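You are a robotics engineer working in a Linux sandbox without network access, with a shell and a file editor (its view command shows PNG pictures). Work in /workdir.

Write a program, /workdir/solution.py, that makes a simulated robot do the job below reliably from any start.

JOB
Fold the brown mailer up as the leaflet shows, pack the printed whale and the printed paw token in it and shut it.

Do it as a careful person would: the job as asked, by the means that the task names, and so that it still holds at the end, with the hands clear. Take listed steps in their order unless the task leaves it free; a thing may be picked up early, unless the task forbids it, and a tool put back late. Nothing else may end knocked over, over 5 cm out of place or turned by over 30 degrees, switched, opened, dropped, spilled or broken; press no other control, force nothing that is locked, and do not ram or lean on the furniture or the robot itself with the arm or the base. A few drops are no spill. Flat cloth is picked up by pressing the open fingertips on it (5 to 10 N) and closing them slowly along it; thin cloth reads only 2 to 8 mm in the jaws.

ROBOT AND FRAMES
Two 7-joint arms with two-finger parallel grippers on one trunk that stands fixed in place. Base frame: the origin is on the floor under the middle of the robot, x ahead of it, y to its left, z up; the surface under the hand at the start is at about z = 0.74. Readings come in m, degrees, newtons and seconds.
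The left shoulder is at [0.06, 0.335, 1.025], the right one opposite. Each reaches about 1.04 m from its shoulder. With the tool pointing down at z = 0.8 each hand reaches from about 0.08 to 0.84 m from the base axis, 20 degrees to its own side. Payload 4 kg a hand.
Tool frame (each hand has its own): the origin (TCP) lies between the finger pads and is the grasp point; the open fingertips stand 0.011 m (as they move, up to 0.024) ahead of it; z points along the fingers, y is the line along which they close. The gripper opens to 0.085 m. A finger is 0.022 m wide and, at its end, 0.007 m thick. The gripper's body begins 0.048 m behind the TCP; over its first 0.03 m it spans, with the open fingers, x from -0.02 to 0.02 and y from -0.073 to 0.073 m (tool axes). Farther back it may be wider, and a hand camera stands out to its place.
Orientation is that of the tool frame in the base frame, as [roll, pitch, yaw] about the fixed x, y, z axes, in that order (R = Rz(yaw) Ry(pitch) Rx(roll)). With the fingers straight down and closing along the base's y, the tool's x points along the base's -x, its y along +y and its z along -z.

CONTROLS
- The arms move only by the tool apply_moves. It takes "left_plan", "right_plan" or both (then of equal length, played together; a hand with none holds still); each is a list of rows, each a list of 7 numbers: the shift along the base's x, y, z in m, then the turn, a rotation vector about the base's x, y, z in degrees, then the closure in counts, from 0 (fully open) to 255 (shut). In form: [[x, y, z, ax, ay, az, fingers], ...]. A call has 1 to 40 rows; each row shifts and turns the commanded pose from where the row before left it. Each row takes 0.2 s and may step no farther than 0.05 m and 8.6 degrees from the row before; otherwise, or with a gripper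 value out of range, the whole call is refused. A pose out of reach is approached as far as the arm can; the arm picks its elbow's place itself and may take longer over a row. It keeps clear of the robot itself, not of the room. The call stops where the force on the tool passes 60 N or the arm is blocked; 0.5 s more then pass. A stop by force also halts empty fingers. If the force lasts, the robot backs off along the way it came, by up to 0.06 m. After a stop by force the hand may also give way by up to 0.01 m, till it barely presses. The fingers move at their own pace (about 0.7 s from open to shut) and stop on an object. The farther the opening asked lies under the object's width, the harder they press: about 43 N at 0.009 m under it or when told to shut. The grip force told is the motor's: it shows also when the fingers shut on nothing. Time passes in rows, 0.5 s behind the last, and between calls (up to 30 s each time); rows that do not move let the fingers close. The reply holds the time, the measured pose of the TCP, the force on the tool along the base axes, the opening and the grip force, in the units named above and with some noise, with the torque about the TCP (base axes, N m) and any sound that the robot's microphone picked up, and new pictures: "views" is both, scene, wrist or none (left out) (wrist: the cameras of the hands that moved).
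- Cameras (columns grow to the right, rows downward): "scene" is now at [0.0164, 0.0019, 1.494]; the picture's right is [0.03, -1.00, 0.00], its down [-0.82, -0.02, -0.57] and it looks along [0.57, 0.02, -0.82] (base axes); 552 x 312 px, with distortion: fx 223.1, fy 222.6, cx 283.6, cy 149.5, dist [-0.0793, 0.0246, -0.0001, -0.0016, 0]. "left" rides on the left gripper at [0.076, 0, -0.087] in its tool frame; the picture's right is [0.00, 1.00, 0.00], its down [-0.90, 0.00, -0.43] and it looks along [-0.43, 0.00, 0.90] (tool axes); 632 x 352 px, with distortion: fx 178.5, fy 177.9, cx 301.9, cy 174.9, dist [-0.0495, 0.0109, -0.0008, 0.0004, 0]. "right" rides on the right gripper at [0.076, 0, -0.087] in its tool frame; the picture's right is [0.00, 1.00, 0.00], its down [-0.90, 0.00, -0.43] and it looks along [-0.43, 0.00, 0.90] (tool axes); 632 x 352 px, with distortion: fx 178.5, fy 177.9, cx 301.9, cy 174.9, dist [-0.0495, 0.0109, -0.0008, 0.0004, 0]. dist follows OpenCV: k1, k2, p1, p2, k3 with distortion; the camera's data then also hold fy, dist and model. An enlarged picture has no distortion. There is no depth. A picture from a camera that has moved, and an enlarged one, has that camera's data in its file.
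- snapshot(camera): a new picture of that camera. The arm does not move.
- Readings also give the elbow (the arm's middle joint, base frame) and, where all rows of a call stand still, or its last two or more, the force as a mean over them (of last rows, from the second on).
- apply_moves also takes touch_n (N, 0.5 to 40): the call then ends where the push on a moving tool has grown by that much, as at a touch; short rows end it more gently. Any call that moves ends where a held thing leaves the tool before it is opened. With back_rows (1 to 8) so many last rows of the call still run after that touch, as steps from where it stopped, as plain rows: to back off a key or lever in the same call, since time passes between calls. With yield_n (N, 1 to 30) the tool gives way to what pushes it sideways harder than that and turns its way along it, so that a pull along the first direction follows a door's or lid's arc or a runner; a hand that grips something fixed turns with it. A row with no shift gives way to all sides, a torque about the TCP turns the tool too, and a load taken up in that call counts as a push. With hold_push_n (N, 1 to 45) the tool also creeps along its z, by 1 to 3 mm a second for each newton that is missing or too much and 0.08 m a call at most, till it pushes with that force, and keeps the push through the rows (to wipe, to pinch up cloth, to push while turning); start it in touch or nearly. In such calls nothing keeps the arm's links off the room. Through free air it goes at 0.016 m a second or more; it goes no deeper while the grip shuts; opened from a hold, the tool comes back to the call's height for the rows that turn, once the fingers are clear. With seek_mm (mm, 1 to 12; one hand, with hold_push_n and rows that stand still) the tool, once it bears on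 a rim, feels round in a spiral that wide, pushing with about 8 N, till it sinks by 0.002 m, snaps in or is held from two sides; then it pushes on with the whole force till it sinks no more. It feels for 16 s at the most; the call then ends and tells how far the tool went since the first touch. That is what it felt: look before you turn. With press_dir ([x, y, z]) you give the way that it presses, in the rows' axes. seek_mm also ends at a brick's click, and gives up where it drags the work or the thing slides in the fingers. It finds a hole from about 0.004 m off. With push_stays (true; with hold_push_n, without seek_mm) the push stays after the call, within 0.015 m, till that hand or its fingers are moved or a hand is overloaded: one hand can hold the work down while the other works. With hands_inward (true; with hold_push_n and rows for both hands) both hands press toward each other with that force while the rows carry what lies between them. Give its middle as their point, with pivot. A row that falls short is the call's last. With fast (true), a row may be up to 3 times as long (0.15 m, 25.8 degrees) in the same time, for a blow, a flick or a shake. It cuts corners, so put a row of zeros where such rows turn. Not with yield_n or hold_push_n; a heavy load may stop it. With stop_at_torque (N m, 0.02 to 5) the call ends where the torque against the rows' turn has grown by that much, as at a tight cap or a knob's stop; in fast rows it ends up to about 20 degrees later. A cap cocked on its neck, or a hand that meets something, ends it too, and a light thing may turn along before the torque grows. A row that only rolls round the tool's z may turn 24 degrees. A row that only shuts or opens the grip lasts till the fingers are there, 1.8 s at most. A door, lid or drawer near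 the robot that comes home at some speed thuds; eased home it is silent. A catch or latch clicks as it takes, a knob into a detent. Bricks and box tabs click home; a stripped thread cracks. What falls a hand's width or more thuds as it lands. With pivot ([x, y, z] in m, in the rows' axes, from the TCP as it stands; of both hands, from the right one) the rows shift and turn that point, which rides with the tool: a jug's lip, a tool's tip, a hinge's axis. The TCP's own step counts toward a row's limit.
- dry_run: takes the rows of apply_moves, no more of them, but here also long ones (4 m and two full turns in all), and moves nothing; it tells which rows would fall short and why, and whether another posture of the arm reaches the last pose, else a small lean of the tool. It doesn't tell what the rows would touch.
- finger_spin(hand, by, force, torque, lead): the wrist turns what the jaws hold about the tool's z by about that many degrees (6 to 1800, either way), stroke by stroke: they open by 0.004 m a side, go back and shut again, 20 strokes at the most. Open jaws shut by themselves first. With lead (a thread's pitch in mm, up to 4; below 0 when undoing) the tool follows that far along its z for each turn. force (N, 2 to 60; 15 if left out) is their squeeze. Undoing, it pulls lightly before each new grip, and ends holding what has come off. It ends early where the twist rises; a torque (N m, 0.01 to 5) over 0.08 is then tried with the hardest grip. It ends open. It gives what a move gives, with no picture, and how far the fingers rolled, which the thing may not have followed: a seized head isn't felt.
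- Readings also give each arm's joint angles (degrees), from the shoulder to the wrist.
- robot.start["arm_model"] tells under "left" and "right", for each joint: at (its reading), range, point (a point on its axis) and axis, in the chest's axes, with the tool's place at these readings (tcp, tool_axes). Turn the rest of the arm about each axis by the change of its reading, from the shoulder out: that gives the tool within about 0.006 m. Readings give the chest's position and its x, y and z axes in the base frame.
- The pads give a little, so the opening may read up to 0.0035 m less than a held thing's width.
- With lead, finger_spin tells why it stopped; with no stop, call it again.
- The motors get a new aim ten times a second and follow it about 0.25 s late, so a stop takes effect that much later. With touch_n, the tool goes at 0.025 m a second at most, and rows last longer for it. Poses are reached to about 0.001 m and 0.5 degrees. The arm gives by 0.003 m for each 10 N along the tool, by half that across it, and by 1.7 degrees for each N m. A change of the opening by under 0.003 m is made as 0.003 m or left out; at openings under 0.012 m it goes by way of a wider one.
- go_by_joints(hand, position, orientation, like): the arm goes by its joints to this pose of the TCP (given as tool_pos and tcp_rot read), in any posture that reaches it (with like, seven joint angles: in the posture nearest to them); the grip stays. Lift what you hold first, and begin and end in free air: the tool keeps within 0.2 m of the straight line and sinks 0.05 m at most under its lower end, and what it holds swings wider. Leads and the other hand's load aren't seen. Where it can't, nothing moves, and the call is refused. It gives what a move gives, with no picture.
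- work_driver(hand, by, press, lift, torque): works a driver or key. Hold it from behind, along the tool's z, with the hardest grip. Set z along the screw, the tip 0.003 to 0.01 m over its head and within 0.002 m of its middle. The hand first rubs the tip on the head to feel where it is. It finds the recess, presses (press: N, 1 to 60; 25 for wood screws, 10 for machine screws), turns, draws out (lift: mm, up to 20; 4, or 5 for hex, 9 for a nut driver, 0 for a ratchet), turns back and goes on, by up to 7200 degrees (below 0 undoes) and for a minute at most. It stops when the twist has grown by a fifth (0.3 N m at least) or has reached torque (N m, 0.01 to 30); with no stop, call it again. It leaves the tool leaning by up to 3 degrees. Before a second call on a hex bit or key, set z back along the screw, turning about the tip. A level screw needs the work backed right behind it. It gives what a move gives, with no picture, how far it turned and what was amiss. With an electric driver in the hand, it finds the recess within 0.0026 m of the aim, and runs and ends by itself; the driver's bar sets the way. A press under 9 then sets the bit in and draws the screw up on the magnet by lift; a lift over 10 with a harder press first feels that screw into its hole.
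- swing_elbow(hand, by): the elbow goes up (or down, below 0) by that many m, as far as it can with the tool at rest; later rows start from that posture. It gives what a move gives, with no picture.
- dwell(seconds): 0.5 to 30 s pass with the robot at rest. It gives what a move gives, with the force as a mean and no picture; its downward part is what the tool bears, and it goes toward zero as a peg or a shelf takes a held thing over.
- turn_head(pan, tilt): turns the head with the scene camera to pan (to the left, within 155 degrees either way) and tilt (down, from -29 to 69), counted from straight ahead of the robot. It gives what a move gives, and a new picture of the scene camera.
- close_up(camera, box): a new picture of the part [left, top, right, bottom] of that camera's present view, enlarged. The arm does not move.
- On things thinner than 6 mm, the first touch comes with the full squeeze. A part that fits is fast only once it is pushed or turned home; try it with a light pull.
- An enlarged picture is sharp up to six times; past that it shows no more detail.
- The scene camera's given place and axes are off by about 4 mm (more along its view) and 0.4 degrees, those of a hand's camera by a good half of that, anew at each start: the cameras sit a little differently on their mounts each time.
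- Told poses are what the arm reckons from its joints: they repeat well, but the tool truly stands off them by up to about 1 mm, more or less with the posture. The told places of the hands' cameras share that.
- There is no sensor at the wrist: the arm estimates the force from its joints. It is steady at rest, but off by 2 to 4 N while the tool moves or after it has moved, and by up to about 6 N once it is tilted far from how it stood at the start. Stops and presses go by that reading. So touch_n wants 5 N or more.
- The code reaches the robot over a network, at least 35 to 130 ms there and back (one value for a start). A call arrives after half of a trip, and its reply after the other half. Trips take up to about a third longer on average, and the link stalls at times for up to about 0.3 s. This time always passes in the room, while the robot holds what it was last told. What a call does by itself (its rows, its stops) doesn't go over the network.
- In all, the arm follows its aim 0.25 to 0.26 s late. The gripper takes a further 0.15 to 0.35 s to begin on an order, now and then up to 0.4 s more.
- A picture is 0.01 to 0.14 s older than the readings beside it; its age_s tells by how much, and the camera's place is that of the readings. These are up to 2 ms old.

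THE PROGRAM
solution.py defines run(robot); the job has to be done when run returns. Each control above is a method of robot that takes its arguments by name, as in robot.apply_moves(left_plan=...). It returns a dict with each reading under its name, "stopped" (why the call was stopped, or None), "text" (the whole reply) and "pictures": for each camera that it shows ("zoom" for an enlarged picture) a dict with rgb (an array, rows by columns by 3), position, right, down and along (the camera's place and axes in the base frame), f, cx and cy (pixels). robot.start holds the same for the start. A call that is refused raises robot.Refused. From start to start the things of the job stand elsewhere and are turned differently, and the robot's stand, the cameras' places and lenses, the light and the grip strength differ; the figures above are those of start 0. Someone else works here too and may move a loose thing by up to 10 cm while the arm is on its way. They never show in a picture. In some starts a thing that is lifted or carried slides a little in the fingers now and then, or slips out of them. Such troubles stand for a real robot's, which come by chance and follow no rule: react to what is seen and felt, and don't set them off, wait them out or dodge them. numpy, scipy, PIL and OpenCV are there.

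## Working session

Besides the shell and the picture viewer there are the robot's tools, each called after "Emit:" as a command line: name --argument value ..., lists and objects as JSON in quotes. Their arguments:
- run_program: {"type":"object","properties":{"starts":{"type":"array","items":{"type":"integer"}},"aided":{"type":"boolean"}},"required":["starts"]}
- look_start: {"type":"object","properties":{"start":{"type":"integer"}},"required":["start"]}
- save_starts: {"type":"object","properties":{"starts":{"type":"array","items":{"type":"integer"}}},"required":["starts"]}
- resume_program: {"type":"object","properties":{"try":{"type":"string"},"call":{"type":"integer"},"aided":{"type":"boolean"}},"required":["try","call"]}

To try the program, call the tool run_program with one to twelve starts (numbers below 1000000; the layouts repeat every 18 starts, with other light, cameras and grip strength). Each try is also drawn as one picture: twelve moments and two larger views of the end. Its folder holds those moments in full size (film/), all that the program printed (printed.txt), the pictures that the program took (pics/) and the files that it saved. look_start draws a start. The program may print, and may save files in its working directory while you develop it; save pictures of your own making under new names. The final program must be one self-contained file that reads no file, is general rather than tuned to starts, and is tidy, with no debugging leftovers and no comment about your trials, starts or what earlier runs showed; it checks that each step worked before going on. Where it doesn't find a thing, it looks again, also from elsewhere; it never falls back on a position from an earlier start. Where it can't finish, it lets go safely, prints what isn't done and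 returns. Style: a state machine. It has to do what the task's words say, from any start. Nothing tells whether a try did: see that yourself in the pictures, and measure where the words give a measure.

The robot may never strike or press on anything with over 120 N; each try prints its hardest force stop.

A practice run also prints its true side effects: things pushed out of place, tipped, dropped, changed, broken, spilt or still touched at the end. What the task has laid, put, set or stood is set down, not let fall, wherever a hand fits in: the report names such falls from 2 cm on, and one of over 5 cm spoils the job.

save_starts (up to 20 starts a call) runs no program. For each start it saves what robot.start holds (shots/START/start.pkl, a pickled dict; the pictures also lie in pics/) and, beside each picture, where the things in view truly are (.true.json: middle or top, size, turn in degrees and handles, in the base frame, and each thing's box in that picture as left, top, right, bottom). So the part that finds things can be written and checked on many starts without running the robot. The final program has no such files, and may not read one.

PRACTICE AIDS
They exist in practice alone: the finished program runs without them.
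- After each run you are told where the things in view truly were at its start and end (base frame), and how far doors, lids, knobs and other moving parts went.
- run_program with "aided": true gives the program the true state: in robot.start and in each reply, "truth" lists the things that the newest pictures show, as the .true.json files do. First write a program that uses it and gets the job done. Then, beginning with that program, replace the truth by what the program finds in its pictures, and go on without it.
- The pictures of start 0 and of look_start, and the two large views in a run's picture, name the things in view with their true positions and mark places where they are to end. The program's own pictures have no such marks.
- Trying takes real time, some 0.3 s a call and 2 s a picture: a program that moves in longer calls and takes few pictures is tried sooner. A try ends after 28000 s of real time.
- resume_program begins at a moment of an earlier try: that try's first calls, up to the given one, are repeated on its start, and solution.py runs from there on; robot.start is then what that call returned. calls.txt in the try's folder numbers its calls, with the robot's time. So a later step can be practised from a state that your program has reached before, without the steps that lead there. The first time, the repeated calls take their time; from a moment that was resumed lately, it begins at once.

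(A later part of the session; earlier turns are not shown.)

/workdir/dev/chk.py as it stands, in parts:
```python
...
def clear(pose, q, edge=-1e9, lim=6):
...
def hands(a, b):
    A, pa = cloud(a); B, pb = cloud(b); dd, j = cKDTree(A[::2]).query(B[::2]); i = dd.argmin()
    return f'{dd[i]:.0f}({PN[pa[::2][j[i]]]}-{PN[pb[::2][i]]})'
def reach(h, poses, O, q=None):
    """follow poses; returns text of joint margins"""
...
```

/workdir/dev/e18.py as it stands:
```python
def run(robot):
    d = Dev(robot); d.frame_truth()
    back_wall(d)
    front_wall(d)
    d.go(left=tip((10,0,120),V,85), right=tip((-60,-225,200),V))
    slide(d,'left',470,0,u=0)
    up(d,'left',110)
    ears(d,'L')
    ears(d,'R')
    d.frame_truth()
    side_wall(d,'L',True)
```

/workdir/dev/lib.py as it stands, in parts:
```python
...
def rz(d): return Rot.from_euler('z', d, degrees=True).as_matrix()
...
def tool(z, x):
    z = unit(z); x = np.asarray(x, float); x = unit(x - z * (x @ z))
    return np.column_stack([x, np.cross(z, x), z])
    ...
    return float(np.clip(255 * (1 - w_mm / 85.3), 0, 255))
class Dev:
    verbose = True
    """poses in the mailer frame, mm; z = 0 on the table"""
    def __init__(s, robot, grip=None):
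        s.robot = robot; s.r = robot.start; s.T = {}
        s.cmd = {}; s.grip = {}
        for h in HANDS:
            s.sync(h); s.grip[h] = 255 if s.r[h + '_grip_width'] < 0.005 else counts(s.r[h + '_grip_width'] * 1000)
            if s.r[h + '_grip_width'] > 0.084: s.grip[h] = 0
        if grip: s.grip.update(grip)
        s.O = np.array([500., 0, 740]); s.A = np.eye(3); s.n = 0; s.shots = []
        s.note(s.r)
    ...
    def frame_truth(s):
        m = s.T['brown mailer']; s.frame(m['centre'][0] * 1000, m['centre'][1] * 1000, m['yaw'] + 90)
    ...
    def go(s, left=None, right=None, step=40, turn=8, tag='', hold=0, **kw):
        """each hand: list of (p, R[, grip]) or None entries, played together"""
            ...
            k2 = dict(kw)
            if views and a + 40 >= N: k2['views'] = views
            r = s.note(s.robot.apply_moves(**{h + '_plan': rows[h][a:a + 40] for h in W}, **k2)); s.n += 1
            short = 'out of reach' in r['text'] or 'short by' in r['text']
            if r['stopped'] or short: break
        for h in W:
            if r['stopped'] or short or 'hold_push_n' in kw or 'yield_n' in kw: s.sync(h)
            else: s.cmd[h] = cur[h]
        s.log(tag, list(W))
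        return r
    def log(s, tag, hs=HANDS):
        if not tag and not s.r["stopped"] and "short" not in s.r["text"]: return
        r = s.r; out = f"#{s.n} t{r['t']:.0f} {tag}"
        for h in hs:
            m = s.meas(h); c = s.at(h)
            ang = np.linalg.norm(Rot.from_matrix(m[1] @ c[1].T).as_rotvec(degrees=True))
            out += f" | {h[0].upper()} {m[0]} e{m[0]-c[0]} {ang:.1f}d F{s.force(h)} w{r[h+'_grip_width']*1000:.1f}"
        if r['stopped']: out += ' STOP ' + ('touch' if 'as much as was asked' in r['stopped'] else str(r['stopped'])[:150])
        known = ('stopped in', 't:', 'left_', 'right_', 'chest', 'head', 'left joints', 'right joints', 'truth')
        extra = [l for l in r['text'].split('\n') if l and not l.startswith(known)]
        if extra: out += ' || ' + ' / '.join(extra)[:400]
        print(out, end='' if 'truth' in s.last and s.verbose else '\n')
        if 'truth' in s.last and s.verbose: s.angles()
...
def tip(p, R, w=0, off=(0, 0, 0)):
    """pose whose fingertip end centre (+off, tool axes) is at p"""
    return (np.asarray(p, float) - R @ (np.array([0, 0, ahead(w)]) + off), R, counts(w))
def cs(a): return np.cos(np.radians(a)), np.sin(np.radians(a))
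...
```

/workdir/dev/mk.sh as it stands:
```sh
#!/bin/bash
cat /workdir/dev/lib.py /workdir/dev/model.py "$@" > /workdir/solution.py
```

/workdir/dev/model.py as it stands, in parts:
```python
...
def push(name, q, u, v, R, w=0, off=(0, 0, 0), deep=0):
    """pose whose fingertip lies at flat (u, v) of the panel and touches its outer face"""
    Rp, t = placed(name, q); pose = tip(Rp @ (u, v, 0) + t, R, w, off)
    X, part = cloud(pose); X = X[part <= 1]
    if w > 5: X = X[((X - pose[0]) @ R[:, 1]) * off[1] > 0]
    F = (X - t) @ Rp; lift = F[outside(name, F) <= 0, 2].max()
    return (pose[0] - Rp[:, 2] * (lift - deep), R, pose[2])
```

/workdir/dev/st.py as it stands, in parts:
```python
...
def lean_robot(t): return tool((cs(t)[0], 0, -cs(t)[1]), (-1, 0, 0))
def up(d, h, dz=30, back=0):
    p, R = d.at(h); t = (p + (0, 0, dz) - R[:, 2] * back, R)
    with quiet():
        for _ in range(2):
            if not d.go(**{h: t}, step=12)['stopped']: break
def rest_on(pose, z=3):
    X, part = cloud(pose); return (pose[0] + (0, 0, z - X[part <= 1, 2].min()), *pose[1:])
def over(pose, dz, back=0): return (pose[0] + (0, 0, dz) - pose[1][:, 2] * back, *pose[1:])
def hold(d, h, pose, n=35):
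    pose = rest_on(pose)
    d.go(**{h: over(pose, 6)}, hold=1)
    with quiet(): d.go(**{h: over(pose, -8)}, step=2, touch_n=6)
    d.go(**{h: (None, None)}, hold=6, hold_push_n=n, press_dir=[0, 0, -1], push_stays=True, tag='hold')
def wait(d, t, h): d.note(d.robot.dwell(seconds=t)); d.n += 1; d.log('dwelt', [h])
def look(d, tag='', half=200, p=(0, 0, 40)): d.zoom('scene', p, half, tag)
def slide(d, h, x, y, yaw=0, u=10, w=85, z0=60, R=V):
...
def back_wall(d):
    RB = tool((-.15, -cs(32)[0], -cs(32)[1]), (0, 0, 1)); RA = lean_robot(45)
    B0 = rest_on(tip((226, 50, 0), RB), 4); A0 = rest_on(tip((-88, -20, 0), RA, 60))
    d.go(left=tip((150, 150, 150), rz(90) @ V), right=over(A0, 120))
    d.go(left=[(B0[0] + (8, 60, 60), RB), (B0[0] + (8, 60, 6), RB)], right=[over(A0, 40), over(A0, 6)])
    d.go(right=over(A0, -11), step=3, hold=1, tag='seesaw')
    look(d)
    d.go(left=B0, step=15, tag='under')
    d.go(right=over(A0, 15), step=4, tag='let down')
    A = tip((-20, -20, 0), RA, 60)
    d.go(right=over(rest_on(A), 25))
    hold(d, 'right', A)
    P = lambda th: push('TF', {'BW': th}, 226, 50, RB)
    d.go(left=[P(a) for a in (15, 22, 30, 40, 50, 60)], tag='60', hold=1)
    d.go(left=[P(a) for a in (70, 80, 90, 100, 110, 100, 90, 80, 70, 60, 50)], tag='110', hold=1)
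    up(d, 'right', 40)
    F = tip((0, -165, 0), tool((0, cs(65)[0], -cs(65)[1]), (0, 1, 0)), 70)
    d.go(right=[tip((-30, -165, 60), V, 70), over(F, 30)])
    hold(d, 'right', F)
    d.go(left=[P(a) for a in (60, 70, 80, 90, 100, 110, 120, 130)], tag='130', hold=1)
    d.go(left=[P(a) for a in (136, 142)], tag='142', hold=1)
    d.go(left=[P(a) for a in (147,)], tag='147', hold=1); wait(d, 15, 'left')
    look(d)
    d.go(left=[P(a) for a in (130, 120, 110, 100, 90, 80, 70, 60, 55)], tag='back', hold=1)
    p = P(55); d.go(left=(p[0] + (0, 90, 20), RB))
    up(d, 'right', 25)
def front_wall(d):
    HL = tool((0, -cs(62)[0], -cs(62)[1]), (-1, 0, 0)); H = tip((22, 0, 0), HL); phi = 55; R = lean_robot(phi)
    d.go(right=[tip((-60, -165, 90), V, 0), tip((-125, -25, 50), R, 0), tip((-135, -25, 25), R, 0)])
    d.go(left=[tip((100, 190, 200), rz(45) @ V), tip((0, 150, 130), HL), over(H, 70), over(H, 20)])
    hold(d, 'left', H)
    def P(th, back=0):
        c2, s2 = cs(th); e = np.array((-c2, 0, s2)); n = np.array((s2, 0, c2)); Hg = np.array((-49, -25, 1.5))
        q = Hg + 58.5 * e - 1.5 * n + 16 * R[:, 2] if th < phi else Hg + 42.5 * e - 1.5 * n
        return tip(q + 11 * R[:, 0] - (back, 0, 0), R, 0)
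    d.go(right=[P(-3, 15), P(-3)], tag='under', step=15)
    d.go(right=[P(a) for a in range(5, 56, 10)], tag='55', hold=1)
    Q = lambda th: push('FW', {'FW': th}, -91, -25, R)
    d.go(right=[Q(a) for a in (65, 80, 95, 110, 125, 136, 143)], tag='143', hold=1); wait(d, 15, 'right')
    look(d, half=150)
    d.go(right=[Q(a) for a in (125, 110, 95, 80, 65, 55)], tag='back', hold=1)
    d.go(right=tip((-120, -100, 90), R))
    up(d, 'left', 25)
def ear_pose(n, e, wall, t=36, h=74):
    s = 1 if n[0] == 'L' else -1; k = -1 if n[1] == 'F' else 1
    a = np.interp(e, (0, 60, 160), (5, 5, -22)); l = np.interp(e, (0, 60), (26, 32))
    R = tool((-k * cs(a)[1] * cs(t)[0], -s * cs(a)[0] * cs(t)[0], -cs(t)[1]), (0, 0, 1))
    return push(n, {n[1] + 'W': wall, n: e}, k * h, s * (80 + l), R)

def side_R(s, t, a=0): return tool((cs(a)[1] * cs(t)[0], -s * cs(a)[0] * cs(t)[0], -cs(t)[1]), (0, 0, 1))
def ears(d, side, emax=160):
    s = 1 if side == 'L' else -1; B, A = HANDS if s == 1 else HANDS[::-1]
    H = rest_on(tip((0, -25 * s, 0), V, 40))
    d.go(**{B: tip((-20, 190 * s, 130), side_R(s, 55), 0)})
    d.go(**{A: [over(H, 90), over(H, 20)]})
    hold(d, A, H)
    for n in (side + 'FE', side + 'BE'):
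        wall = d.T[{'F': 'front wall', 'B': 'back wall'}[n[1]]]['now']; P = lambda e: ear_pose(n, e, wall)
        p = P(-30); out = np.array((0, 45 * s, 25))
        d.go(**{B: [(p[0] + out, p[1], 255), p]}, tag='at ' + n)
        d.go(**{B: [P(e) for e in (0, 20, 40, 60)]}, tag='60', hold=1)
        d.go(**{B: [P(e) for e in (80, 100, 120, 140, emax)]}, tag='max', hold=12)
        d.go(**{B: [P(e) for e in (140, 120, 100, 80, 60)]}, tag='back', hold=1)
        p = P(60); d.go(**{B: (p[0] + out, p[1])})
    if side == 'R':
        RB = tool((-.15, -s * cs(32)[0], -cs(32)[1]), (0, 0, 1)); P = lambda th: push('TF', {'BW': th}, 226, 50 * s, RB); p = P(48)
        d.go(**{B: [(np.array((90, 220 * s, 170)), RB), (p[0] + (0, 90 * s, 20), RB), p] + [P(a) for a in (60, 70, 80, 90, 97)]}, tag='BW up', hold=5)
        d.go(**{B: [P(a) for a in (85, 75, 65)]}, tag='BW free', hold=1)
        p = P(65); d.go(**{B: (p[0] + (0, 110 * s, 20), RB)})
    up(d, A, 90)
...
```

```bash
cd /workdir; cat > tmp/c6.py <<'E'
exec(open('/workdir/dev/chk.py').read()); exec(open('/workdir/dev/st.py').read())
def ear_pose2(n, e, wall=87, t=40, z=6, l=31,a1=-14):
    s = 1 if n[0] == 'L' else -1; k = -1 if n[1] == 'F' else 1
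    a = np.interp(e, (-25,0, 60, 160), (35,14, 5, a1))
    R = tool((-k * cs(a)[1] * cs(t)[0], -s * cs(a)[0] * cs(t)[0], -cs(t)[1]), (0, 0, 1))
    return rest_on(push(n, {n[1] + 'W': wall, n: e}, k * 62, s * (80 + l), R), z)
for t,a1 in ((36,-14),(42,-14),(42,-8),(50,-14)):
  for n,q0 in (('LFE',{'FW':85,'BW':84}),('LBE',{'FW':85,'BW':84,'LFE':90})):
    print(n,t,a1)
    for e in (-25,0,160):
        P=ear_pose2(n,e,t=t,a1=a1); print('  ',e,P[0],clear(P,{**q0,n:e},lim=9))
E
python3 tmp/c6.py
```

```text
LFE 36 -14
   -25 [-84.  119.5  29.1] {'LFE:back': -1, 'table:pad': 6}
   0 [-65.3 130.   29.1] {'LFE:back': -1, 'LOW:pad': 6, 'table:pad': 6}
   160 [-24.5  73.5  29.1] {'base:pad': 3, 'FW:link': 8, 'LFE:pad': 1, 'LFE:link': 8, 'LBE:link': 7, 'LLW:link': 9, 'table:pad': 6}
LBE 36 -14
   -25 [ 84.  119.5  29.1] {'LBE:back': -1, 'table:pad': 6}
   0 [ 65.3 130.   29.1] {'LBE:back': -1, 'LOW:pad': 6, 'table:pad': 6}
   160 [24.5 73.5 29.1] {'base:pad': 3, 'BW:link': 9, 'LFE:link': -1, 'LBE:pad': 1, 'LBE:link': 8, 'table:pad': 6}
LFE 42 -14
   -25 [-83.2 118.1  30.4] {'LFE:back': -1, 'table:pad': 6}
   0 [-65.1 128.5  30.4] {'LFE:back': -1, 'LOW:pad': 6, 'table:pad': 6}
   160 [-24.4  72.1  30.4] {'base:pad': 3, 'FW:link': 5, 'LFE:pad': 1, 'LFE:link': 4, 'LLW:link': 8, 'table:pad': 6}
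LBE 42 -14
   -25 [ 83.2 118.1  30.4] {'LBE:back': -1, 'table:pad': 6}
   0 [ 65.1 128.5  30.4] {'LBE:back': -1, 'LOW:pad': 6, 'table:pad': 6}
   160 [24.4 72.1 30.4] {'base:pad': 3, 'BW:link': 5, 'LFE:link': 0, 'LBE:pad': 1, 'LBE:link': 5, 'LLW:link': 8, 'table:pad': 6}
LFE 42 -8
   -25 [-83.2 118.1  30.4] {'LFE:back': -1, 'table:pad': 6}
   0 [-65.1 128.5  30.4] {'LFE:back': -1, 'LOW:pad': 6, 'table:pad': 6}
   160 [-26.5  72.4  30.4] {'base:pad': 3, 'FW:link': 2, 'LFE:pad': 1, 'LFE:link': 1, 'table:pad': 6}
LBE 42 -8
   -25 [ 83.2 118.1  30.4] {'LBE:back': -1, 'table:pad': 6}
   0 [ 65.1 128.5  30.4] {'LBE:back': -1, 'LOW:pad': 6, 'table:pad': 6}
   160 [26.5 72.4 30.4] {'base:pad': 3, 'BW:link': 2, 'LFE:link': 3, 'LBE:pad': 1, 'LBE:link': 1, 'LLW:link': 6, 'table:pad': 6}
LFE 50 -14
   -25 [-82.3 115.9  31.6] {'LFE:back': -1, 'LFE:link': 9, 'table:pad': 6}
   0 [-64.8 126.1  31.6] {'LFE:back': -1, 'LFE:link': 9, 'LOW:pad': 7, 'table:pad': 6}
   160 [-24.4  70.   31.6] {'base:pad': 3, 'FW:link': 1, 'LFE:pad': 0, 'LFE:link': 1, 'LLW:link': 8, 'table:pad': 6}
LBE 50 -14
   -25 [ 82.3 115.9  31.6] {'LBE:back': -1, 'table:pad': 6}
   0 [ 64.8 126.1  31.6] {'LBE:back': -1, 'LBE:link': 9, 'LOW:pad': 7, 'table:pad': 6}
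   160 [24.4 70.  31.6] {'base:pad': 3, 'BW:link': 2, 'LID:link': 7, 'LFE:link': -1, 'LBE:pad': 1, 'LBE:link': 1, 'LLW:link': -1, 'table:pad': 6}
```

```bash
cd /workdir; python3 - <<'E'
import re
s=open('dev/st.py').read()
# back wall: slide along the lid
a=s.index("    d.go(left=[P(a) for a in (60, 70, 80, 90, 100, 110, 120, 130)]"); b=s.index("def front_wall")
s=s[:a]+'''    RC = tool((-.35, -.55, -.76), (0, -1, 1)); mix = lambda f: Rot.from_rotvec(Rot.from_matrix(RC @ RB.T).as_rotvec() * f).as_matrix() @ RB
    Q = lambda th, u, v, f: push('TF' if u > 203 else 'LID', {'BW': th}, u, v, mix(f))
    d.go(left=[P(a) for a in (60, 70, 80, 90, 100)] + [Q(*a) for a in ((110, 226, 50, .3), (120, 215, 45, .6), (125, 190, 40, 1), (130, 160, 30, 1), (134, 130, 25, 1))], tag='134', hold=1)
    d.go(left=[Q(a, 130, 25, 1) for a in (141, BWMAX)], tag='max', hold=1); wait(d, 15, 'left')
    look(d)
    d.go(left=[Q(*a) for a in ((135, 130, 25, 1), (120, 130, 25, 1), (105, 150, 25, 1), (92, 180, 40, 1), (80, 215, 50, .6))] + [P(65)], tag='back', hold=1)
    p = P(65); d.go(left=(p[0] + (0, 110, 20), RB), tag='off')
    up(d, 'right', 25)
BWMAX = 150
'''+s[b:]
s=s.replace("d.go(left=[tip((100, 190, 200), rz(45) @ V), tip((0, 150, 130), HL), over(H, 70), over(H, 20)])","d.go(left=[tip((60, 220, 170), rz(45) @ V), tip((-10, 170, 110), HL), over(H, 70), over(H, 20)])")
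s=s.replace("H = tip((22, 0, 0), HL); phi","H = tip((16, 0, 0), HL); phi")
a=s.index("def ear_pose"); b=s.index("def side_R")
s=s[:a]+'''def ear_pose(n, e, wall=87, t=40):
    s = 1 if n[0] == 'L' else -1; k = -1 if n[1] == 'F' else 1
    a = np.interp(e, (-25, 0, 60, 160), (28, 14, 5, -14))
    R = tool((-k * cs(a)[1] * cs(t)[0], -s * cs(a)[0] * cs(t)[0], -cs(t)[1]), (0, 0, 1))
    return rest_on(push(n, {n[1] + 'W': wall, n: e}, k * 62, s * 111, R), 6.5)
'''+s[b:]
s=s.replace("wall = d.T[{'F': 'front wall', 'B': 'back wall'}[n[1]]]['now']; P = lambda e: ear_pose(n, e, wall)","P = lambda e: ear_pose(n, e)")
s=s.replace("p = P(-30); out","p = P(-35); out")
s=s.replace("H = rest_on(tip((0, -25 * s, 0), V, 40))","H = rest_on(tip((-8, -25 * s, 0), V, 40))")
open('dev/st.py','w').write(s)
s=open('dev/lib.py').read()
s=s.replace("        s.log(tag, list(W))\n        return r","""        s.log(tag, list(W))
        if s.guard:
            m = s.T.get('brown mailer'); off = np.linalg.norm(np.array(m['centre'][:2]) * 1000 - s.O[:2]) if m and m['t'] == s.k else 0
            if (r['stopped'] and 'limit' in r['stopped']) or off > s.guard:
                import sys; sys.stdout = sys.__stdout__ if s.out is None else s.out
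                s.log('ABORT', list(W)); raise Abort()
        return r""")
s=s.replace("class Dev:\n    verbose = True","class Abort(Exception): pass\nclass Dev:\n    verbose = True; guard = 0; out = None")
s=s.replace("        s.robot = robot; s.r = robot.start; s.T = {}","        import sys; s.out = sys.stdout\n        s.robot = robot; s.r = robot.start; s.T = {}")
s=s.replace("known = ('stopped in',","known = ('stops so far', 'stopped in',")
s+='''
def run(robot):
    d = Dev(robot)
    try: main(d)
    except Abort: print('aborted')
'''
open('dev/lib.py','w').write(s)
E
cat > dev/e19.py <<'E'
def main(d):
    d.frame_truth(); d.guard = 10
    back_wall(d)
    d.frame_truth()
    front_wall(d)
    d.go(left=tip((-5,0,120),V,85), right=tip((-60,-225,200),V))
    d.guard = 0; slide(d,'left',470,0,u=-5); d.guard = 10
    up(d,'left',110)
    ears(d,'L')
    ears(d,'R')
E
dev/mk.sh dev/st.py dev/e19.py
```

```text
(no output)
```

Emit:
resume_program --try "016_start0" --call 16 --aided true

```text
start 0: the program ran to its end; ended at 95 s after 29 calls; force stops 0; side effects: order box is still touched; order box lid is still touched; picture: runs/024_start0/film.png
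truly, at the start (base frame, m): brown mailer middle [0.54, -0.032, 0.741], turned -79.0 degrees; printed whale middle [0.546, 0.302, 0.748], turned 154.0 degrees; brown mailer inside top [0.544, -0.031, 0.743], turned -79.0 degrees; printed paw token middle [0.565, -0.351, 0.748], turned -108.0 degrees; brown mailer left inner wall middle [0.506, 0.142, 0.741], turned to -0.0 degrees (shut 90.0, open 0.0); brown mailer right front ear middle [0.484, -0.146, 0.741], turned to -0.0 degrees (shut 90.0, open 0.0); brown mailer right inner wall middle [0.575, -0.206, 0.741], turned to -0.0 degrees (shut 90.0, open 0.0); brown mailer right wall top middle [0.569, -0.175, 0.741], turned to -0.0 degrees (shut 90.0, open 0.0); brown mailer left wall top middle [0.512, 0.111, 0.741], turned to -0.0 degrees (shut 90.0, open 0.0); brown mailer left front ear middle [0.445, 0.052, 0.741], turned to -0.0 degrees (shut 90.0, open 0.0); brown mailer right outer wall middle [0.562, -0.143, 0.741], turned to -0.0 degrees (shut 90.0, open 0.0); brown mailer left outer wall middle [0.518, 0.079, 0.741], turned to -0.0 degrees (shut 90.0, open 0.0); brown mailer left back ear middle [0.596, 0.082, 0.741], turned to 0.0 degrees (shut 90.0, open 0.0); brown mailer right back ear middle [0.635, -0.116, 0.741], turned to 0.0 degrees (shut 90.0, open 0.0); brown mailer front wall middle [0.464, -0.047, 0.741], turned to 0.0 degrees (shut 90.0, open 0.0); shipping box middle [0.688, -0.338, 0.77], turned 87.0 degrees
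truly, at the end (base frame, m): brown mailer middle [0.426, -0.035, 0.757], turned -98.0 degrees; printed whale middle [0.546, 0.302, 0.748], turned 154.0 degrees; brown mailer inside top [0.431, -0.035, 0.757], turned -98.0 degrees; printed paw token middle [0.565, -0.351, 0.748], turned -108.0 degrees; brown mailer back wall middle [0.497, -0.044, 0.758], turned to 52.8 degrees (shut 90.0, open 0.0); brown mailer front wall middle [0.353, -0.025, 0.781], turned to -1.0 degrees (shut 90.0, open 0.0); brown mailer left outer wall middle [0.442, 0.077, 0.758], turned to 2.8 degrees (shut 90.0, open 0.0); brown mailer lid middle [0.502, -0.045, 0.819], turned to 79.2 degrees (shut 90.0, open 0.0); brown mailer left back ear middle [0.51, 0.056, 0.756], turned to -3.9 degrees (shut 90.0, open 0.0); brown mailer left lid wing middle [0.514, 0.047, 0.818], turned to 0.7 degrees (shut 90.0, open 0.0); brown mailer left front ear middle [0.368, 0.076, 0.781], turned to 0.2 degrees (shut 90.0, open 0.0); brown mailer left wall top middle [0.447, 0.11, 0.76], turned to 0.0 degrees (shut 90.0, open 0.0); brown mailer tuck flap middle [0.472, -0.041, 0.885], turned to 1.1 degrees (shut 90.0, open 0.0); brown mailer right front ear middle [0.34, -0.125, 0.781], turned to 0.0 degrees (shut 90.0, open 0.0); brown mailer left inner wall middle [0.452, 0.141, 0.761], turned to 0.0 degrees (shut 90.0, open 0.0); brown mailer right lid wing middle [0.489, -0.138, 0.818], turned to 0.0 degrees (shut 90.0, open 0.0)
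truly, parts that move: brown mailer left inner wall turns from 90 (shut) to 0 (open) degrees: -0 at the start, -0 to -0 on the way, 0 at the end; brown mailer right front ear turns from 90 (shut) to 0 (open) degrees: -0 at the start, -0 to -0 on the way, 0 at the end; brown mailer right inner wall turns from 90 (shut) to 0 (open) degrees: -0 at the start, -0 to 0.5 on the way, 0.4 at the end; brown mailer right wall top turns from 90 (shut) to 0 (open) degrees: -0 at the start, -0.5 to -0 on the way, -0.4 at the end; brown mailer left wall top turns from 90 (shut) to 0 (open) degrees: -0 at the start, -0 to -0 on the way, 0 at the end; brown mailer left front ear turns from 90 (shut) to 0 (open) degrees: -0 at the start, -0 to 0.2 on the way, 0.2 at the end; brown mailer right outer wall turns from 90 (shut) to 0 (open) degrees: -0 at the start, -0 to -0 on the way, 0 at the end; brown mailer left outer wall turns from 90 (shut) to 0 (open) degrees: -0 at the start, -0 to 2.8 on the way, 2.8 at the end
#3 t31 seesaw | R [-101.9  -20.8   14. ] e[-0.5 -0.8  0.9] 0.1d F[0.7 2.3 3.5] w59.8  > FW=-2.1 | M [-2. -0. 10.] yaw -1.0 tilt 10
#5 zoom scene   > FW=-2.1 | M [-2. -0. 10.] yaw -1.0 tilt 10
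#6 t33 under | L [229.7  68.4  25.2] e[ 0.1 -1.9 -0.9] 0.2d F[0.3 3.4 2.3] w0.0  > FW=-2.1 | M [-2. -0. 10.] yaw -1.0 tilt 10
#7 t35 let down | R [-101.   -21.2   39.8] e[ 0.3 -1.2  0.7] 0.1d F[0.3 0.6 0.6] w59.8  > FW=-1.5 | M [-1. -1.  8.] yaw -1.0 tilt 7
#11 t42 hold | R [-32.6 -19.6  22.8] e[0. 0. 0.] 0.0d F[-4.9 -1.2 34.5] w61.9  > BW=7.3 FW=-1.5 LID=5.3 | M [-1. -1.  1.] yaw -1.0 tilt 0
#12 t44 60 | L [155.8  69.4 158.6] e[-0.1 -0.9 -0.3] 0.2d F[3.1 2.6 1.4] w0.0  > BW=52.4 FW=-1.5 LID=10.7 TF=2.1 | M [-1. -1.  1.] yaw -1.0 tilt 0
#13 t47 110 | L [180.   68.7 136.5] e[-0.7 -1.7 -1.2] 0.2d F[1.2 3.3 2.1] w0.0  > BW=48.8 FW=-1.5 LID=1.5 TF=1.6 | M [-1. -1.  1.] yaw -1.0 tilt 0
#19 t59 hold | R [   1.  -170.9   20.3] e[0. 0. 0.] 0.0d F[-5.3 -2.8 35.5] w73.4  > BW=47.8 FW=-1.5 LID=1.4 RIW=0.3 RWT=-0.3 TF=1.5 | M [-3.9 -3.1  2. ] yaw -1.0 tilt 0
#20 t62 134 | L [ 7.8 37.3 83.2] e[ 0.  -1.  -1.3] 0.5d F[0.3 2.5 5.5] w0.0  > BW=130.4 LID=3.8 RIW=0.5 RWT=-0.5 TF=1.1 | M [-3.9 -3.1  2. ] yaw -1.0 tilt 0
#21 t63 max | L [-4.5 37.3 71.4] e[ 3.9 -1.   3.5] 0.7d F[ 7.3  1.6 10. ] w0.0  > BW=140.5 FW=-1.5 LBE=-5.6 LID=13.7 RBE=-5.6 RIW=0.5 RWT=-0.5 | M [-3.9 -3.1  2. ] yaw -1.0 tilt 0
#22 t79 dwelt | L [-7.  37.4 68.6] e[ 1.4 -0.9  0.7] 0.3d F[5.3 1.3 5.6] w0.0  > BW=144.7 FW=-1.5 LBE=-19.3 LID=8.2 RBE=-19.3 RIW=0.5 RWT=-0.5 | M [-4.9 -3.1  2. ] yaw -1.0 tilt 0
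#23 zoom scene   > BW=144.7 FW=-1.5 LBE=-19.3 LID=8.2 RBE=-19.3 RIW=0.5 RWT=-0.5 | M [-4.9 -3.1  2. ] yaw -1.0 tilt 0
#24 t81 back | L [141.1  69.5 167. ] e[-0.6 -0.8 -1. ] 0.4d F[0.8 2.4 3.4] w0.0  > BW=85.6 FW=-1.5 LBE=-7.3 LID=1.5 RBE=-7.3 RIW=0.5 RWT=-0.5 TF=1.1 | M [-4.9 -3.1  2. ] yaw -1.0 tilt 0
#25 t83 off | L [141.7 177.7 186.4] e[ 0.  -2.6 -1.6] 0.2d F[-0.2  1.9  2.4] w0.0  > BW=85.6 FW=-1.5 LBE=-7.3 LID=1.5 RBE=-7.3 RIW=0.5 RWT=-0.5 TF=1.1 | M [-4.9 -3.1  2. ] yaw -1.0 tilt 0
#29 t95 ABORT | L [18.4  7.9 41.7] e[ 2.4 -3.5  0.3] 0.9d F[-0.3  3.9  5.7] w0.0  > BW=52.8 FW=-1.0 LBE=-3.9 LLW=0.7 LOW=2.8 LID=79.2 TF=1.1 | M [  1.5 -29.   17. ] yaw -8.0 tilt 18
aborted
```

```bash
cd /workdir; python3 - <<'E'
s=open('dev/st.py').read()
a=s.index("    A = tip((-20, -20, 0), RA, 60)"); b=s.index("    RC = tool((-.35")
s=s[:a]+'''    F = tip((0, -165, 0), tool((0, cs(65)[0], -cs(65)[1]), (0, 1, 0)), 70)
    d.go(right=[over(A0, 60), tip((-30, -165, 70), V, 70), over(F, 35)])
    hold(d, 'right', F)
    P = lambda th: push('TF', {'BW': th}, 226, 50, RB)
    d.go(left=[P(a) for a in (15, 22, 30, 40, 50)], tag='50', hold=1)
'''+s[b:]
s=s.replace("""(0, 110, 20), RB), tag='off')
    up(d, 'right', 25)""","""(0, 130, 0), RB), tag='off')""")
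a=s.index("def front_wall"); b=s.index("def ear_pose")
s=s[:a]+'''def front_wall(d):
    phi = 55; R = lean_robot(phi)
    d.go(left=[tip((0, 200, 120), rz(45) @ V, 0), tip((-100, 120, 70), R, 0), tip((-135, 25, 25), R, 0)])
    def P(th, back=0):
        c2, s2 = cs(th); e = np.array((-c2, 0, s2)); n = np.array((s2, 0, c2)); Hg = np.array((-49, 25, 1.5))
        q = Hg + 58.5 * e - 1.5 * n + 16 * R[:, 2] if th < phi else Hg + 42.5 * e - 1.5 * n
        return tip(q + 11 * R[:, 0] - (back, 0, 0), R, 0)
    d.go(left=[P(-3, 15), P(-3)], tag='under', step=15)
    d.go(left=[P(a) for a in range(5, 56, 10)], tag='55', hold=1)
    Q = lambda th: push('FW', {'FW': th}, -91, 25, R)
    d.go(left=[Q(a) for a in (65, 80, 95, 110, 125, 136, 145)], tag='145', hold=1); wait(d, 15, 'left')
    look(d, half=150)
    d.go(left=[Q(a) for a in (125, 110, 95, 80, 65)], tag='back', hold=1)
    d.go(left=tip((-110, 40, 100), R))
    up(d, 'right', 25)
'''+s[b:]
open('dev/st.py','w').write(s)
E
sed -i "s/right=tip((-60,-225,200),V))/right=tip((-40,-225,130),rz(-60)@V))/" dev/e19.py
dev/mk.sh dev/st.py dev/e19.py
```

```text
(no output)
```

Emit:
resume_program --try "016_start0" --call 16 --aided true

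```text
start 0: the program ran to its end; ended at 81 s after 21 calls; force stops 0; side effects: order box front is still touched; order box right inner is still touched; picture: runs/025_start0/film.png
truly, at the start (base frame, m): brown mailer middle [0.54, -0.032, 0.741], turned -79.0 degrees; printed whale middle [0.546, 0.302, 0.748], turned 154.0 degrees; brown mailer inside top [0.544, -0.031, 0.743], turned -79.0 degrees; printed paw token middle [0.565, -0.351, 0.748], turned -108.0 degrees; brown mailer left inner wall middle [0.506, 0.142, 0.741], turned to -0.0 degrees (shut 90.0, open 0.0); brown mailer right front ear middle [0.484, -0.146, 0.741], turned to -0.0 degrees (shut 90.0, open 0.0); brown mailer right inner wall middle [0.575, -0.206, 0.741], turned to -0.0 degrees (shut 90.0, open 0.0); brown mailer right wall top middle [0.569, -0.175, 0.741], turned to -0.0 degrees (shut 90.0, open 0.0); brown mailer left wall top middle [0.512, 0.111, 0.741], turned to -0.0 degrees (shut 90.0, open 0.0); brown mailer left front ear middle [0.445, 0.052, 0.741], turned to -0.0 degrees (shut 90.0, open 0.0); brown mailer right outer wall middle [0.562, -0.143, 0.741], turned to -0.0 degrees (shut 90.0, open 0.0); brown mailer left outer wall middle [0.518, 0.079, 0.741], turned to -0.0 degrees (shut 90.0, open 0.0); brown mailer left back ear middle [0.596, 0.082, 0.741], turned to 0.0 degrees (shut 90.0, open 0.0); brown mailer right back ear middle [0.635, -0.116, 0.741], turned to 0.0 degrees (shut 90.0, open 0.0); brown mailer front wall middle [0.464, -0.047, 0.741], turned to 0.0 degrees (shut 90.0, open 0.0); shipping box middle [0.688, -0.338, 0.77], turned 87.0 degrees
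truly, at the end (base frame, m): brown mailer middle [0.44, -0.013, 0.787], turned -96.0 degrees; printed whale middle [0.546, 0.302, 0.748], turned 154.0 degrees; brown mailer inside top [0.444, -0.014, 0.788], turned -96.0 degrees; printed paw token middle [0.565, -0.351, 0.748], turned -108.0 degrees; brown mailer right inner wall middle [0.421, -0.182, 0.741], turned to 8.1 degrees (shut 90.0, open 0.0); brown mailer right wall top middle [0.425, -0.15, 0.742], turned to 7.7 degrees (shut 90.0, open 0.0); brown mailer front wall middle [0.362, -0.004, 0.788], turned to 1.5 degrees (shut 90.0, open 0.0); brown mailer right outer wall middle [0.428, -0.119, 0.75], turned to 4.2 degrees (shut 90.0, open 0.0); brown mailer left front ear middle [0.374, 0.09, 0.822], turned to -0.1 degrees (shut 90.0, open 0.0); brown mailer right back ear middle [0.506, -0.116, 0.752], turned to 0.2 degrees (shut 90.0, open 0.0); brown mailer right front ear middle [0.353, -0.099, 0.753], turned to 0.0 degrees (shut 90.0, open 0.0); brown mailer left outer wall middle [0.452, 0.093, 0.825], turned to -0.3 degrees (shut 90.0, open 0.0); brown mailer right lid wing middle [0.585, -0.117, 0.755], turned to 0.1 degrees (shut 90.0, open 0.0); brown mailer left wall top middle [0.455, 0.124, 0.836], turned to 0.4 degrees (shut 90.0, open 0.0); brown mailer back wall middle [0.518, -0.021, 0.787], turned to -0.3 degrees (shut 90.0, open 0.0); brown mailer left inner wall middle [0.458, 0.154, 0.848], turned to 0.3 degrees (shut 90.0, open 0.0)
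truly, parts that move: brown mailer left inner wall turns from 90 (shut) to 0 (open) degrees: -0 at the start, -0 to 0.3 on the way, 0.3 at the end; brown mailer right front ear turns from 90 (shut) to 0 (open) degrees: -0 at the start, -0 to -0 on the way, 0 at the end; brown mailer right inner wall turns from 90 (shut) to 0 (open) degrees: -0 at the start, -0 to 8.1 on the way, 8.1 at the end; brown mailer right wall top turns from 90 (shut) to 0 (open) degrees: -0 at the start, -0.2 to 7.7 on the way, 7.7 at the end; brown mailer left wall top turns from 90 (shut) to 0 (open) degrees: -0 at the start, -0 to 0.4 on the way, 0.4 at the end; brown mailer left front ear turns from 90 (shut) to 0 (open) degrees: -0 at the start, -0.1 to -0 on the way, -0.1 at the end; brown mailer right outer wall turns from 90 (shut) to 0 (open) degrees: -0 at the start, -0.3 to 4.2 on the way, 4.2 at the end; brown mailer left outer wall turns from 90 (shut) to 0 (open) degrees: -0 at the start, -0.3 to -0 on the way, -0.3 at the end
=-2.1 | M [-2. -0. 10.] yaw -1.0 tilt 10
#6 t33 under | L [230.1  68.7  25.6] e[ 0.5 -1.6 -0.5] 0.2d F[0.3 3.1 2.2] w0.0  > FW=-2.1 | M [-2. -0. 10.] yaw -1.0 tilt 10
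#7 t35 let down | R [-101.   -21.1   40. ] e[ 0.3 -1.1  0.9] 0.1d F[0.1 0.3 1.1] w59.8  > FW=-1.5 | M [-1. -1.  8.] yaw -1.0 tilt 7
#11 t45 hold | R [   1.1 -172.2   20.2] e[0. 0. 0.] 0.0d F[-3.8 -2.6 35.1] w73.4  > BW=2.6 FW=-1.5 LID=1.9 RIW=1.8 ROW=1.8 RWT=1.8 | M [-1.9 -3.  13. ] yaw -2.0 tilt 5
#12 t47 50 | L [181.   69.7 137.1] e[ 0.2 -0.7 -0.6] 0.2d F[0.1 3.2 1.4] w0.0  > BW=-0.3 FW=-1.5 LLW=0.8 LID=0.7 RIW=0.5 ROW=-0.3 TF=0.5 | M [-2. -2.  2.] yaw -2.0 tilt 0
#13 t50 134 | L [ 8.2 37.  83.5] e[ 0.4 -1.3 -1. ] 0.2d F[0.3 2.3 2. ] w0.0  > BW=-0.3 FW=-1.5 LIW=0.3 LOW=-0.3 LWT=0.4 RIW=0.5 ROW=-0.3 | M [-2. -2.  2.] yaw -2.0 tilt 0
#14 t51 max | L [-7.6 37.4 67.3] e[ 0.8 -0.9 -0.6] 0.1d F[0.7 1.2 1.8] w0.0  > BW=-0.3 FW=-1.5 LIW=0.3 LOW=-0.3 LWT=0.4 RIW=0.5 ROW=-0.3 | M [-2. -2.  2.] yaw -2.0 tilt 0
#15 t67 dwelt | L [-7.4 37.3 67.5] e[ 1.  -1.  -0.4] 0.1d F[0.9 1.2 1.9] w0.0  > BW=-0.3 FW=-1.5 LIW=0.3 LOW=-0.3 LWT=0.4 RIW=0.5 ROW=-0.3 | M [-2. -2.  2.] yaw -2.0 tilt 0
#16 zoom scene   > BW=-0.3 FW=-1.5 LIW=0.3 LOW=-0.3 LWT=0.4 RIW=0.5 ROW=-0.3 | M [-2. -2.  2.] yaw -2.0 tilt 0
#17 t70 back | L [142.3  69.1 167.6] e[ 0.6 -1.2 -0.4] 0.3d F[0.  4.4 2.7] w0.0  > BW=-0.3 FW=-1.5 LLW=0.8 LID=0.7 RIW=0.5 ROW=-0.3 TF=0.5 | M [-2. -2.  2.] yaw -2.0 tilt 0
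#18 t72 off | L [142.  198.9 168. ] e[ 0.3 -1.4  0. ] 0.3d F[0.7 2.1 2. ] w0.0  > BW=-0.3 FW=-1.5 LIW=0.3 LLW=0.8 LWT=0.4 RIW=0.5 ROW=-0.3 | M [-2. -2.  2.] yaw -2.0 tilt 0
#19 t76  | L [-104.5  125.1   93.7] e[0. 0. 0.] 0.0d F[-0.2  1.4  2.1] w0.0 || left hand out of reach, approached as far as the arm can: row 17 (row 17: joint 4 at its end (1 is at the shoulder); short by 0.012 m and 4.0 degrees)  > BW=-0.3 FW=-1.5 LIW=0.3 LOW=-0.3 LWT=0.4 RIW=0.5 ROW=-0.3 | M [0. 0. 2.] yaw -2.0 tilt 0
#20 t79 under | L [-121.3   24.3   -2.1] e[-0.2 -0.7  0.5] 0.2d F[-0.5  2.7  1.1] w0.0  > BW=-0.3 FW=-1.5 LIW=0.3 LOW=-0.3 LWT=0.4 RIW=0.5 ROW=-0.3 | M [0. 0. 2.] yaw -2.0 tilt 0
#21 t81 55 | L [-101.7   24.5   50. ] e[-4.2 -0.5  1. ] 0.3d F[-7.9  3.2  2. ] w0.0  > BW=-0.3 FW=1.5 LIW=0.3 LOW=-0.3 LWT=0.4 RIW=8.1 ROW=4.2 RWT=7.7 | M [13.3 -7.5 47. ] yaw -6.0 tilt 20
#21 t81 ABORT | L [-101.7   24.5   50. ] e[-4.2 -0.5  1. ] 0.3d F[-7.9  3.2  2. ] w0.0  > BW=-0.3 FW=1.5 LIW=0.3 LOW=-0.3 LWT=0.4 RIW=8.1 ROW=4.2 RWT=7.7 | M [13.3 -7.5 47. ] yaw -6.0 tilt 20
aborted
```

```bash
cd /workdir; python3 - <<'E'
s=open('dev/st.py').read()
a=s.index("    F = tip((0, -165, 0), tool((0, cs(65)[0]"); b=s.index("def front_wall")
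s=s[:a]+'''    H = tip((22, 0, 0), tool((0, cs(62)[0], -cs(62)[1]), (-1, 0, 0)))
    d.go(right=[over(A0, 60), over(H, 60), over(H, 25)])
    hold(d, 'right', H)
    P = lambda th: push('TF', {'BW': th}, 226, 50, RB)
    d.go(left=[P(a) for a in (15, 22, 30, 40, 50, 60, 74)], tag='74', hold=1)
    d.go(left=[P(a) for a in (60, 45, 30, 22)], tag='back', hold=1)
    d.go(left=(P(22)[0] + (0, 130, 30), RB))
def back_wall2(d):
    RB = tool((-.15, -cs(32)[0], -cs(32)[1]), (0, 0, 1)); P = lambda th: push('TF', {'BW': th}, 226, 50, RB)
    F = tip((0, -165, 0), tool((0, cs(65)[0], -cs(65)[1]), (0, 1, 0)), 70)
    up(d, 'right', 80)
    d.go(left=[tip((-60, 60, 150), V), tip((100, 190, 170), rz(70) @ V), (P(22)[0] + (0, 130, 30), RB), P(22)], right=[tip((0, -165, 90), rz(-60) @ V, 70), over(F, 30)])
    hold(d, 'right', F)
    RC = tool((-.35, -.55, -.76), (0, -1, 1)); mix = lambda f: Rot.from_rotvec(Rot.from_matrix(RC @ RB.T).as_rotvec() * f).as_matrix() @ RB
    Q = lambda th, u, v, f: push('TF' if u > 203 else 'LID' if u > 108 else 'BW', {'BW': th}, u, v, mix(f))
    d.go(left=[P(a) for a in (30, 40, 50, 60, 70, 80, 90, 100)], tag='100', hold=1)
    d.go(left=[Q(*a) for a in ((110, 226, 50, .3), (120, 215, 45, .6), (125, 190, 40, 1), (128, 160, 30, 1), (130, 130, 25, 1), (130, 94, 20, 1))], tag='130', hold=1)
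    d.go(left=[Q(a, 94, 20, 1) for a in (139, BWMAX)], tag='max', hold=1); wait(d, 15, 'left')
    look(d)
    d.go(left=[Q(*a) for a in ((135, 94, 20, 1), (120, 100, 20, 1), (105, 130, 25, 1), (92, 180, 40, 1), (80, 215, 50, .6))] + [P(65)], tag='back', hold=1)
    d.go(left=(P(65)[0] + (0, 130, 0), RB), tag='off')
    up(d, 'right', 25)
BWMAX = 148
'''+s[b:]
s=s.replace("d.go(left=[tip((0, 200, 120), rz(45) @ V, 0), tip((-100, 120, 70), R, 0), tip((-135, 25, 25), R, 0)])","d.go(left=[tip((60, 190, 130), rz(45) @ V, 0), tip((-90, 90, 70), lean_robot(70), 0), tip((-135, 25, 25), R, 0)])")
s=s.replace("""    d.go(left=tip((-110, 40, 100), R))
    up(d, 'right', 25)
""","""    d.go(left=tip((-100, 40, 100), lean_robot(70)))
""")
open('dev/st.py','w').write(s)
E
cat > dev/e19.py <<'E'
def main(d):
    d.frame_truth(); d.guard = 10
    back_wall(d)
    d.frame_truth()
    front_wall(d)
    back_wall2(d)
    d.go(left=[tip((60,220,190),rz(60)@V,0), tip((-60,120,150),V,85), tip((-5,0,120),V,85)], right=tip((-40,-225,130),rz(-60)@V), tag='above')
    d.guard = 0; slide(d,'left',470,0,u=-5); d.guard = 10
    up(d,'left',110)
    ears(d,'L')
    ears(d,'R')
E
dev/mk.sh dev/st.py dev/e19.py
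cat > dev/fake.py <<'E'
"""offline path check: runs a stage with a fake robot, prints clearances and reach"""
exec(open('/workdir/dev/chk.py').read())
E
cat > tmp/c7.py <<'E'
exec(open('/workdir/dev/chk.py').read()); exec(open('/workdir/dev/st.py').read())
def path(ps,n=8):
    out=[]
    for a,b in zip(ps,ps[1:]):
        rv=Rot.from_matrix(b[1]@a[1].T).as_rotvec()
        for f in np.arange(n)/n: out.append((a[0]+(b[0]-a[0])*f,Rot.from_rotvec(rv*f).as_matrix()@a[1],b[2] if len(b)>2 else 255))
    return out
def chk(name,h,ps,q,other=None,O=(429,0)):
    P=path(ps); m={}
    for p in P:
        for k,v in clear(p,q,edge=-57,lim=15).items(): m[k]=min(v,m.get(k,99))
    r=reach(h,P,O).split(' q=')[0].split(); print(name,m,min(r,key=lambda t:float(t.split('/')[0])),[x for x in r if '!' in x][:2], min((hands(p,other) for p in P),key=lambda t:float(t.split('(')[0])) if other else '')
RB = tool((-.15, -cs(32)[0], -cs(32)[1]), (0, 0, 1)); P = lambda th: push('TF', {'BW': th}, 226, 50, RB); R=lean_robot(55)
H = rest_on(tip((22, 0, 0), tool((0, cs(62)[0], -cs(62)[1]), (-1, 0, 0))))
print(clear(H,{'BW':70,'LID':10},lim=20), hands(H,P(74)))
chk('tofront','left',[(P(22)[0]+(0,130,30),RB,255),tip((60, 190, 130), rz(45) @ V, 0), tip((-90, 90, 70), lean_robot(70), 0), tip((-135, 25, 25), R, 0)],{'BW':34},H)
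chk('toback','left',[tip((-100, 40, 100), lean_robot(70)),tip((-60, 60, 150), V), tip((100, 190, 170), rz(70) @ V), (P(22)[0] + (0, 130, 30), RB), P(22)],{'BW':34,'FW':85})
F = tip((0, -165, 0), tool((0, cs(65)[0], -cs(65)[1]), (0, 1, 0)), 70)
chk('toflap','right',[over(H,80),tip((0, -165, 90), rz(-60) @ V, 70), over(F, 30)],{'BW':34,'FW':85})
chk('toslide','left',[(P(65)[0]+(0,130,0),RB,255),tip((60,220,190),rz(60)@V,0), tip((-60,120,150),V,85), tip((-5,0,120),V,85),tip((-5,0,5),V,85)],{'BW':86,'FW':85})
print(hands(over(H,80),tip((-60, 60, 150), V)),hands(over(H,80),tip((-100, 40, 100), lean_robot(70))))
E
python3 tmp/c7.py
```

```text
{'base:pad': 0, 'BW:pad': 15, 'BW:link': 17, 'LID:body': 16, 'TF:body': 18, 'RLW:body': 17, 'table:pad': 3} 94(link-pad)
tofront {} 11/J4 [] 75(link-cam)
toback {} 21/J4 [] 
toflap {} 26/J4 [] 
toslide {} 34/J4 [] 
40(cam-link) 50(cam-link)
```

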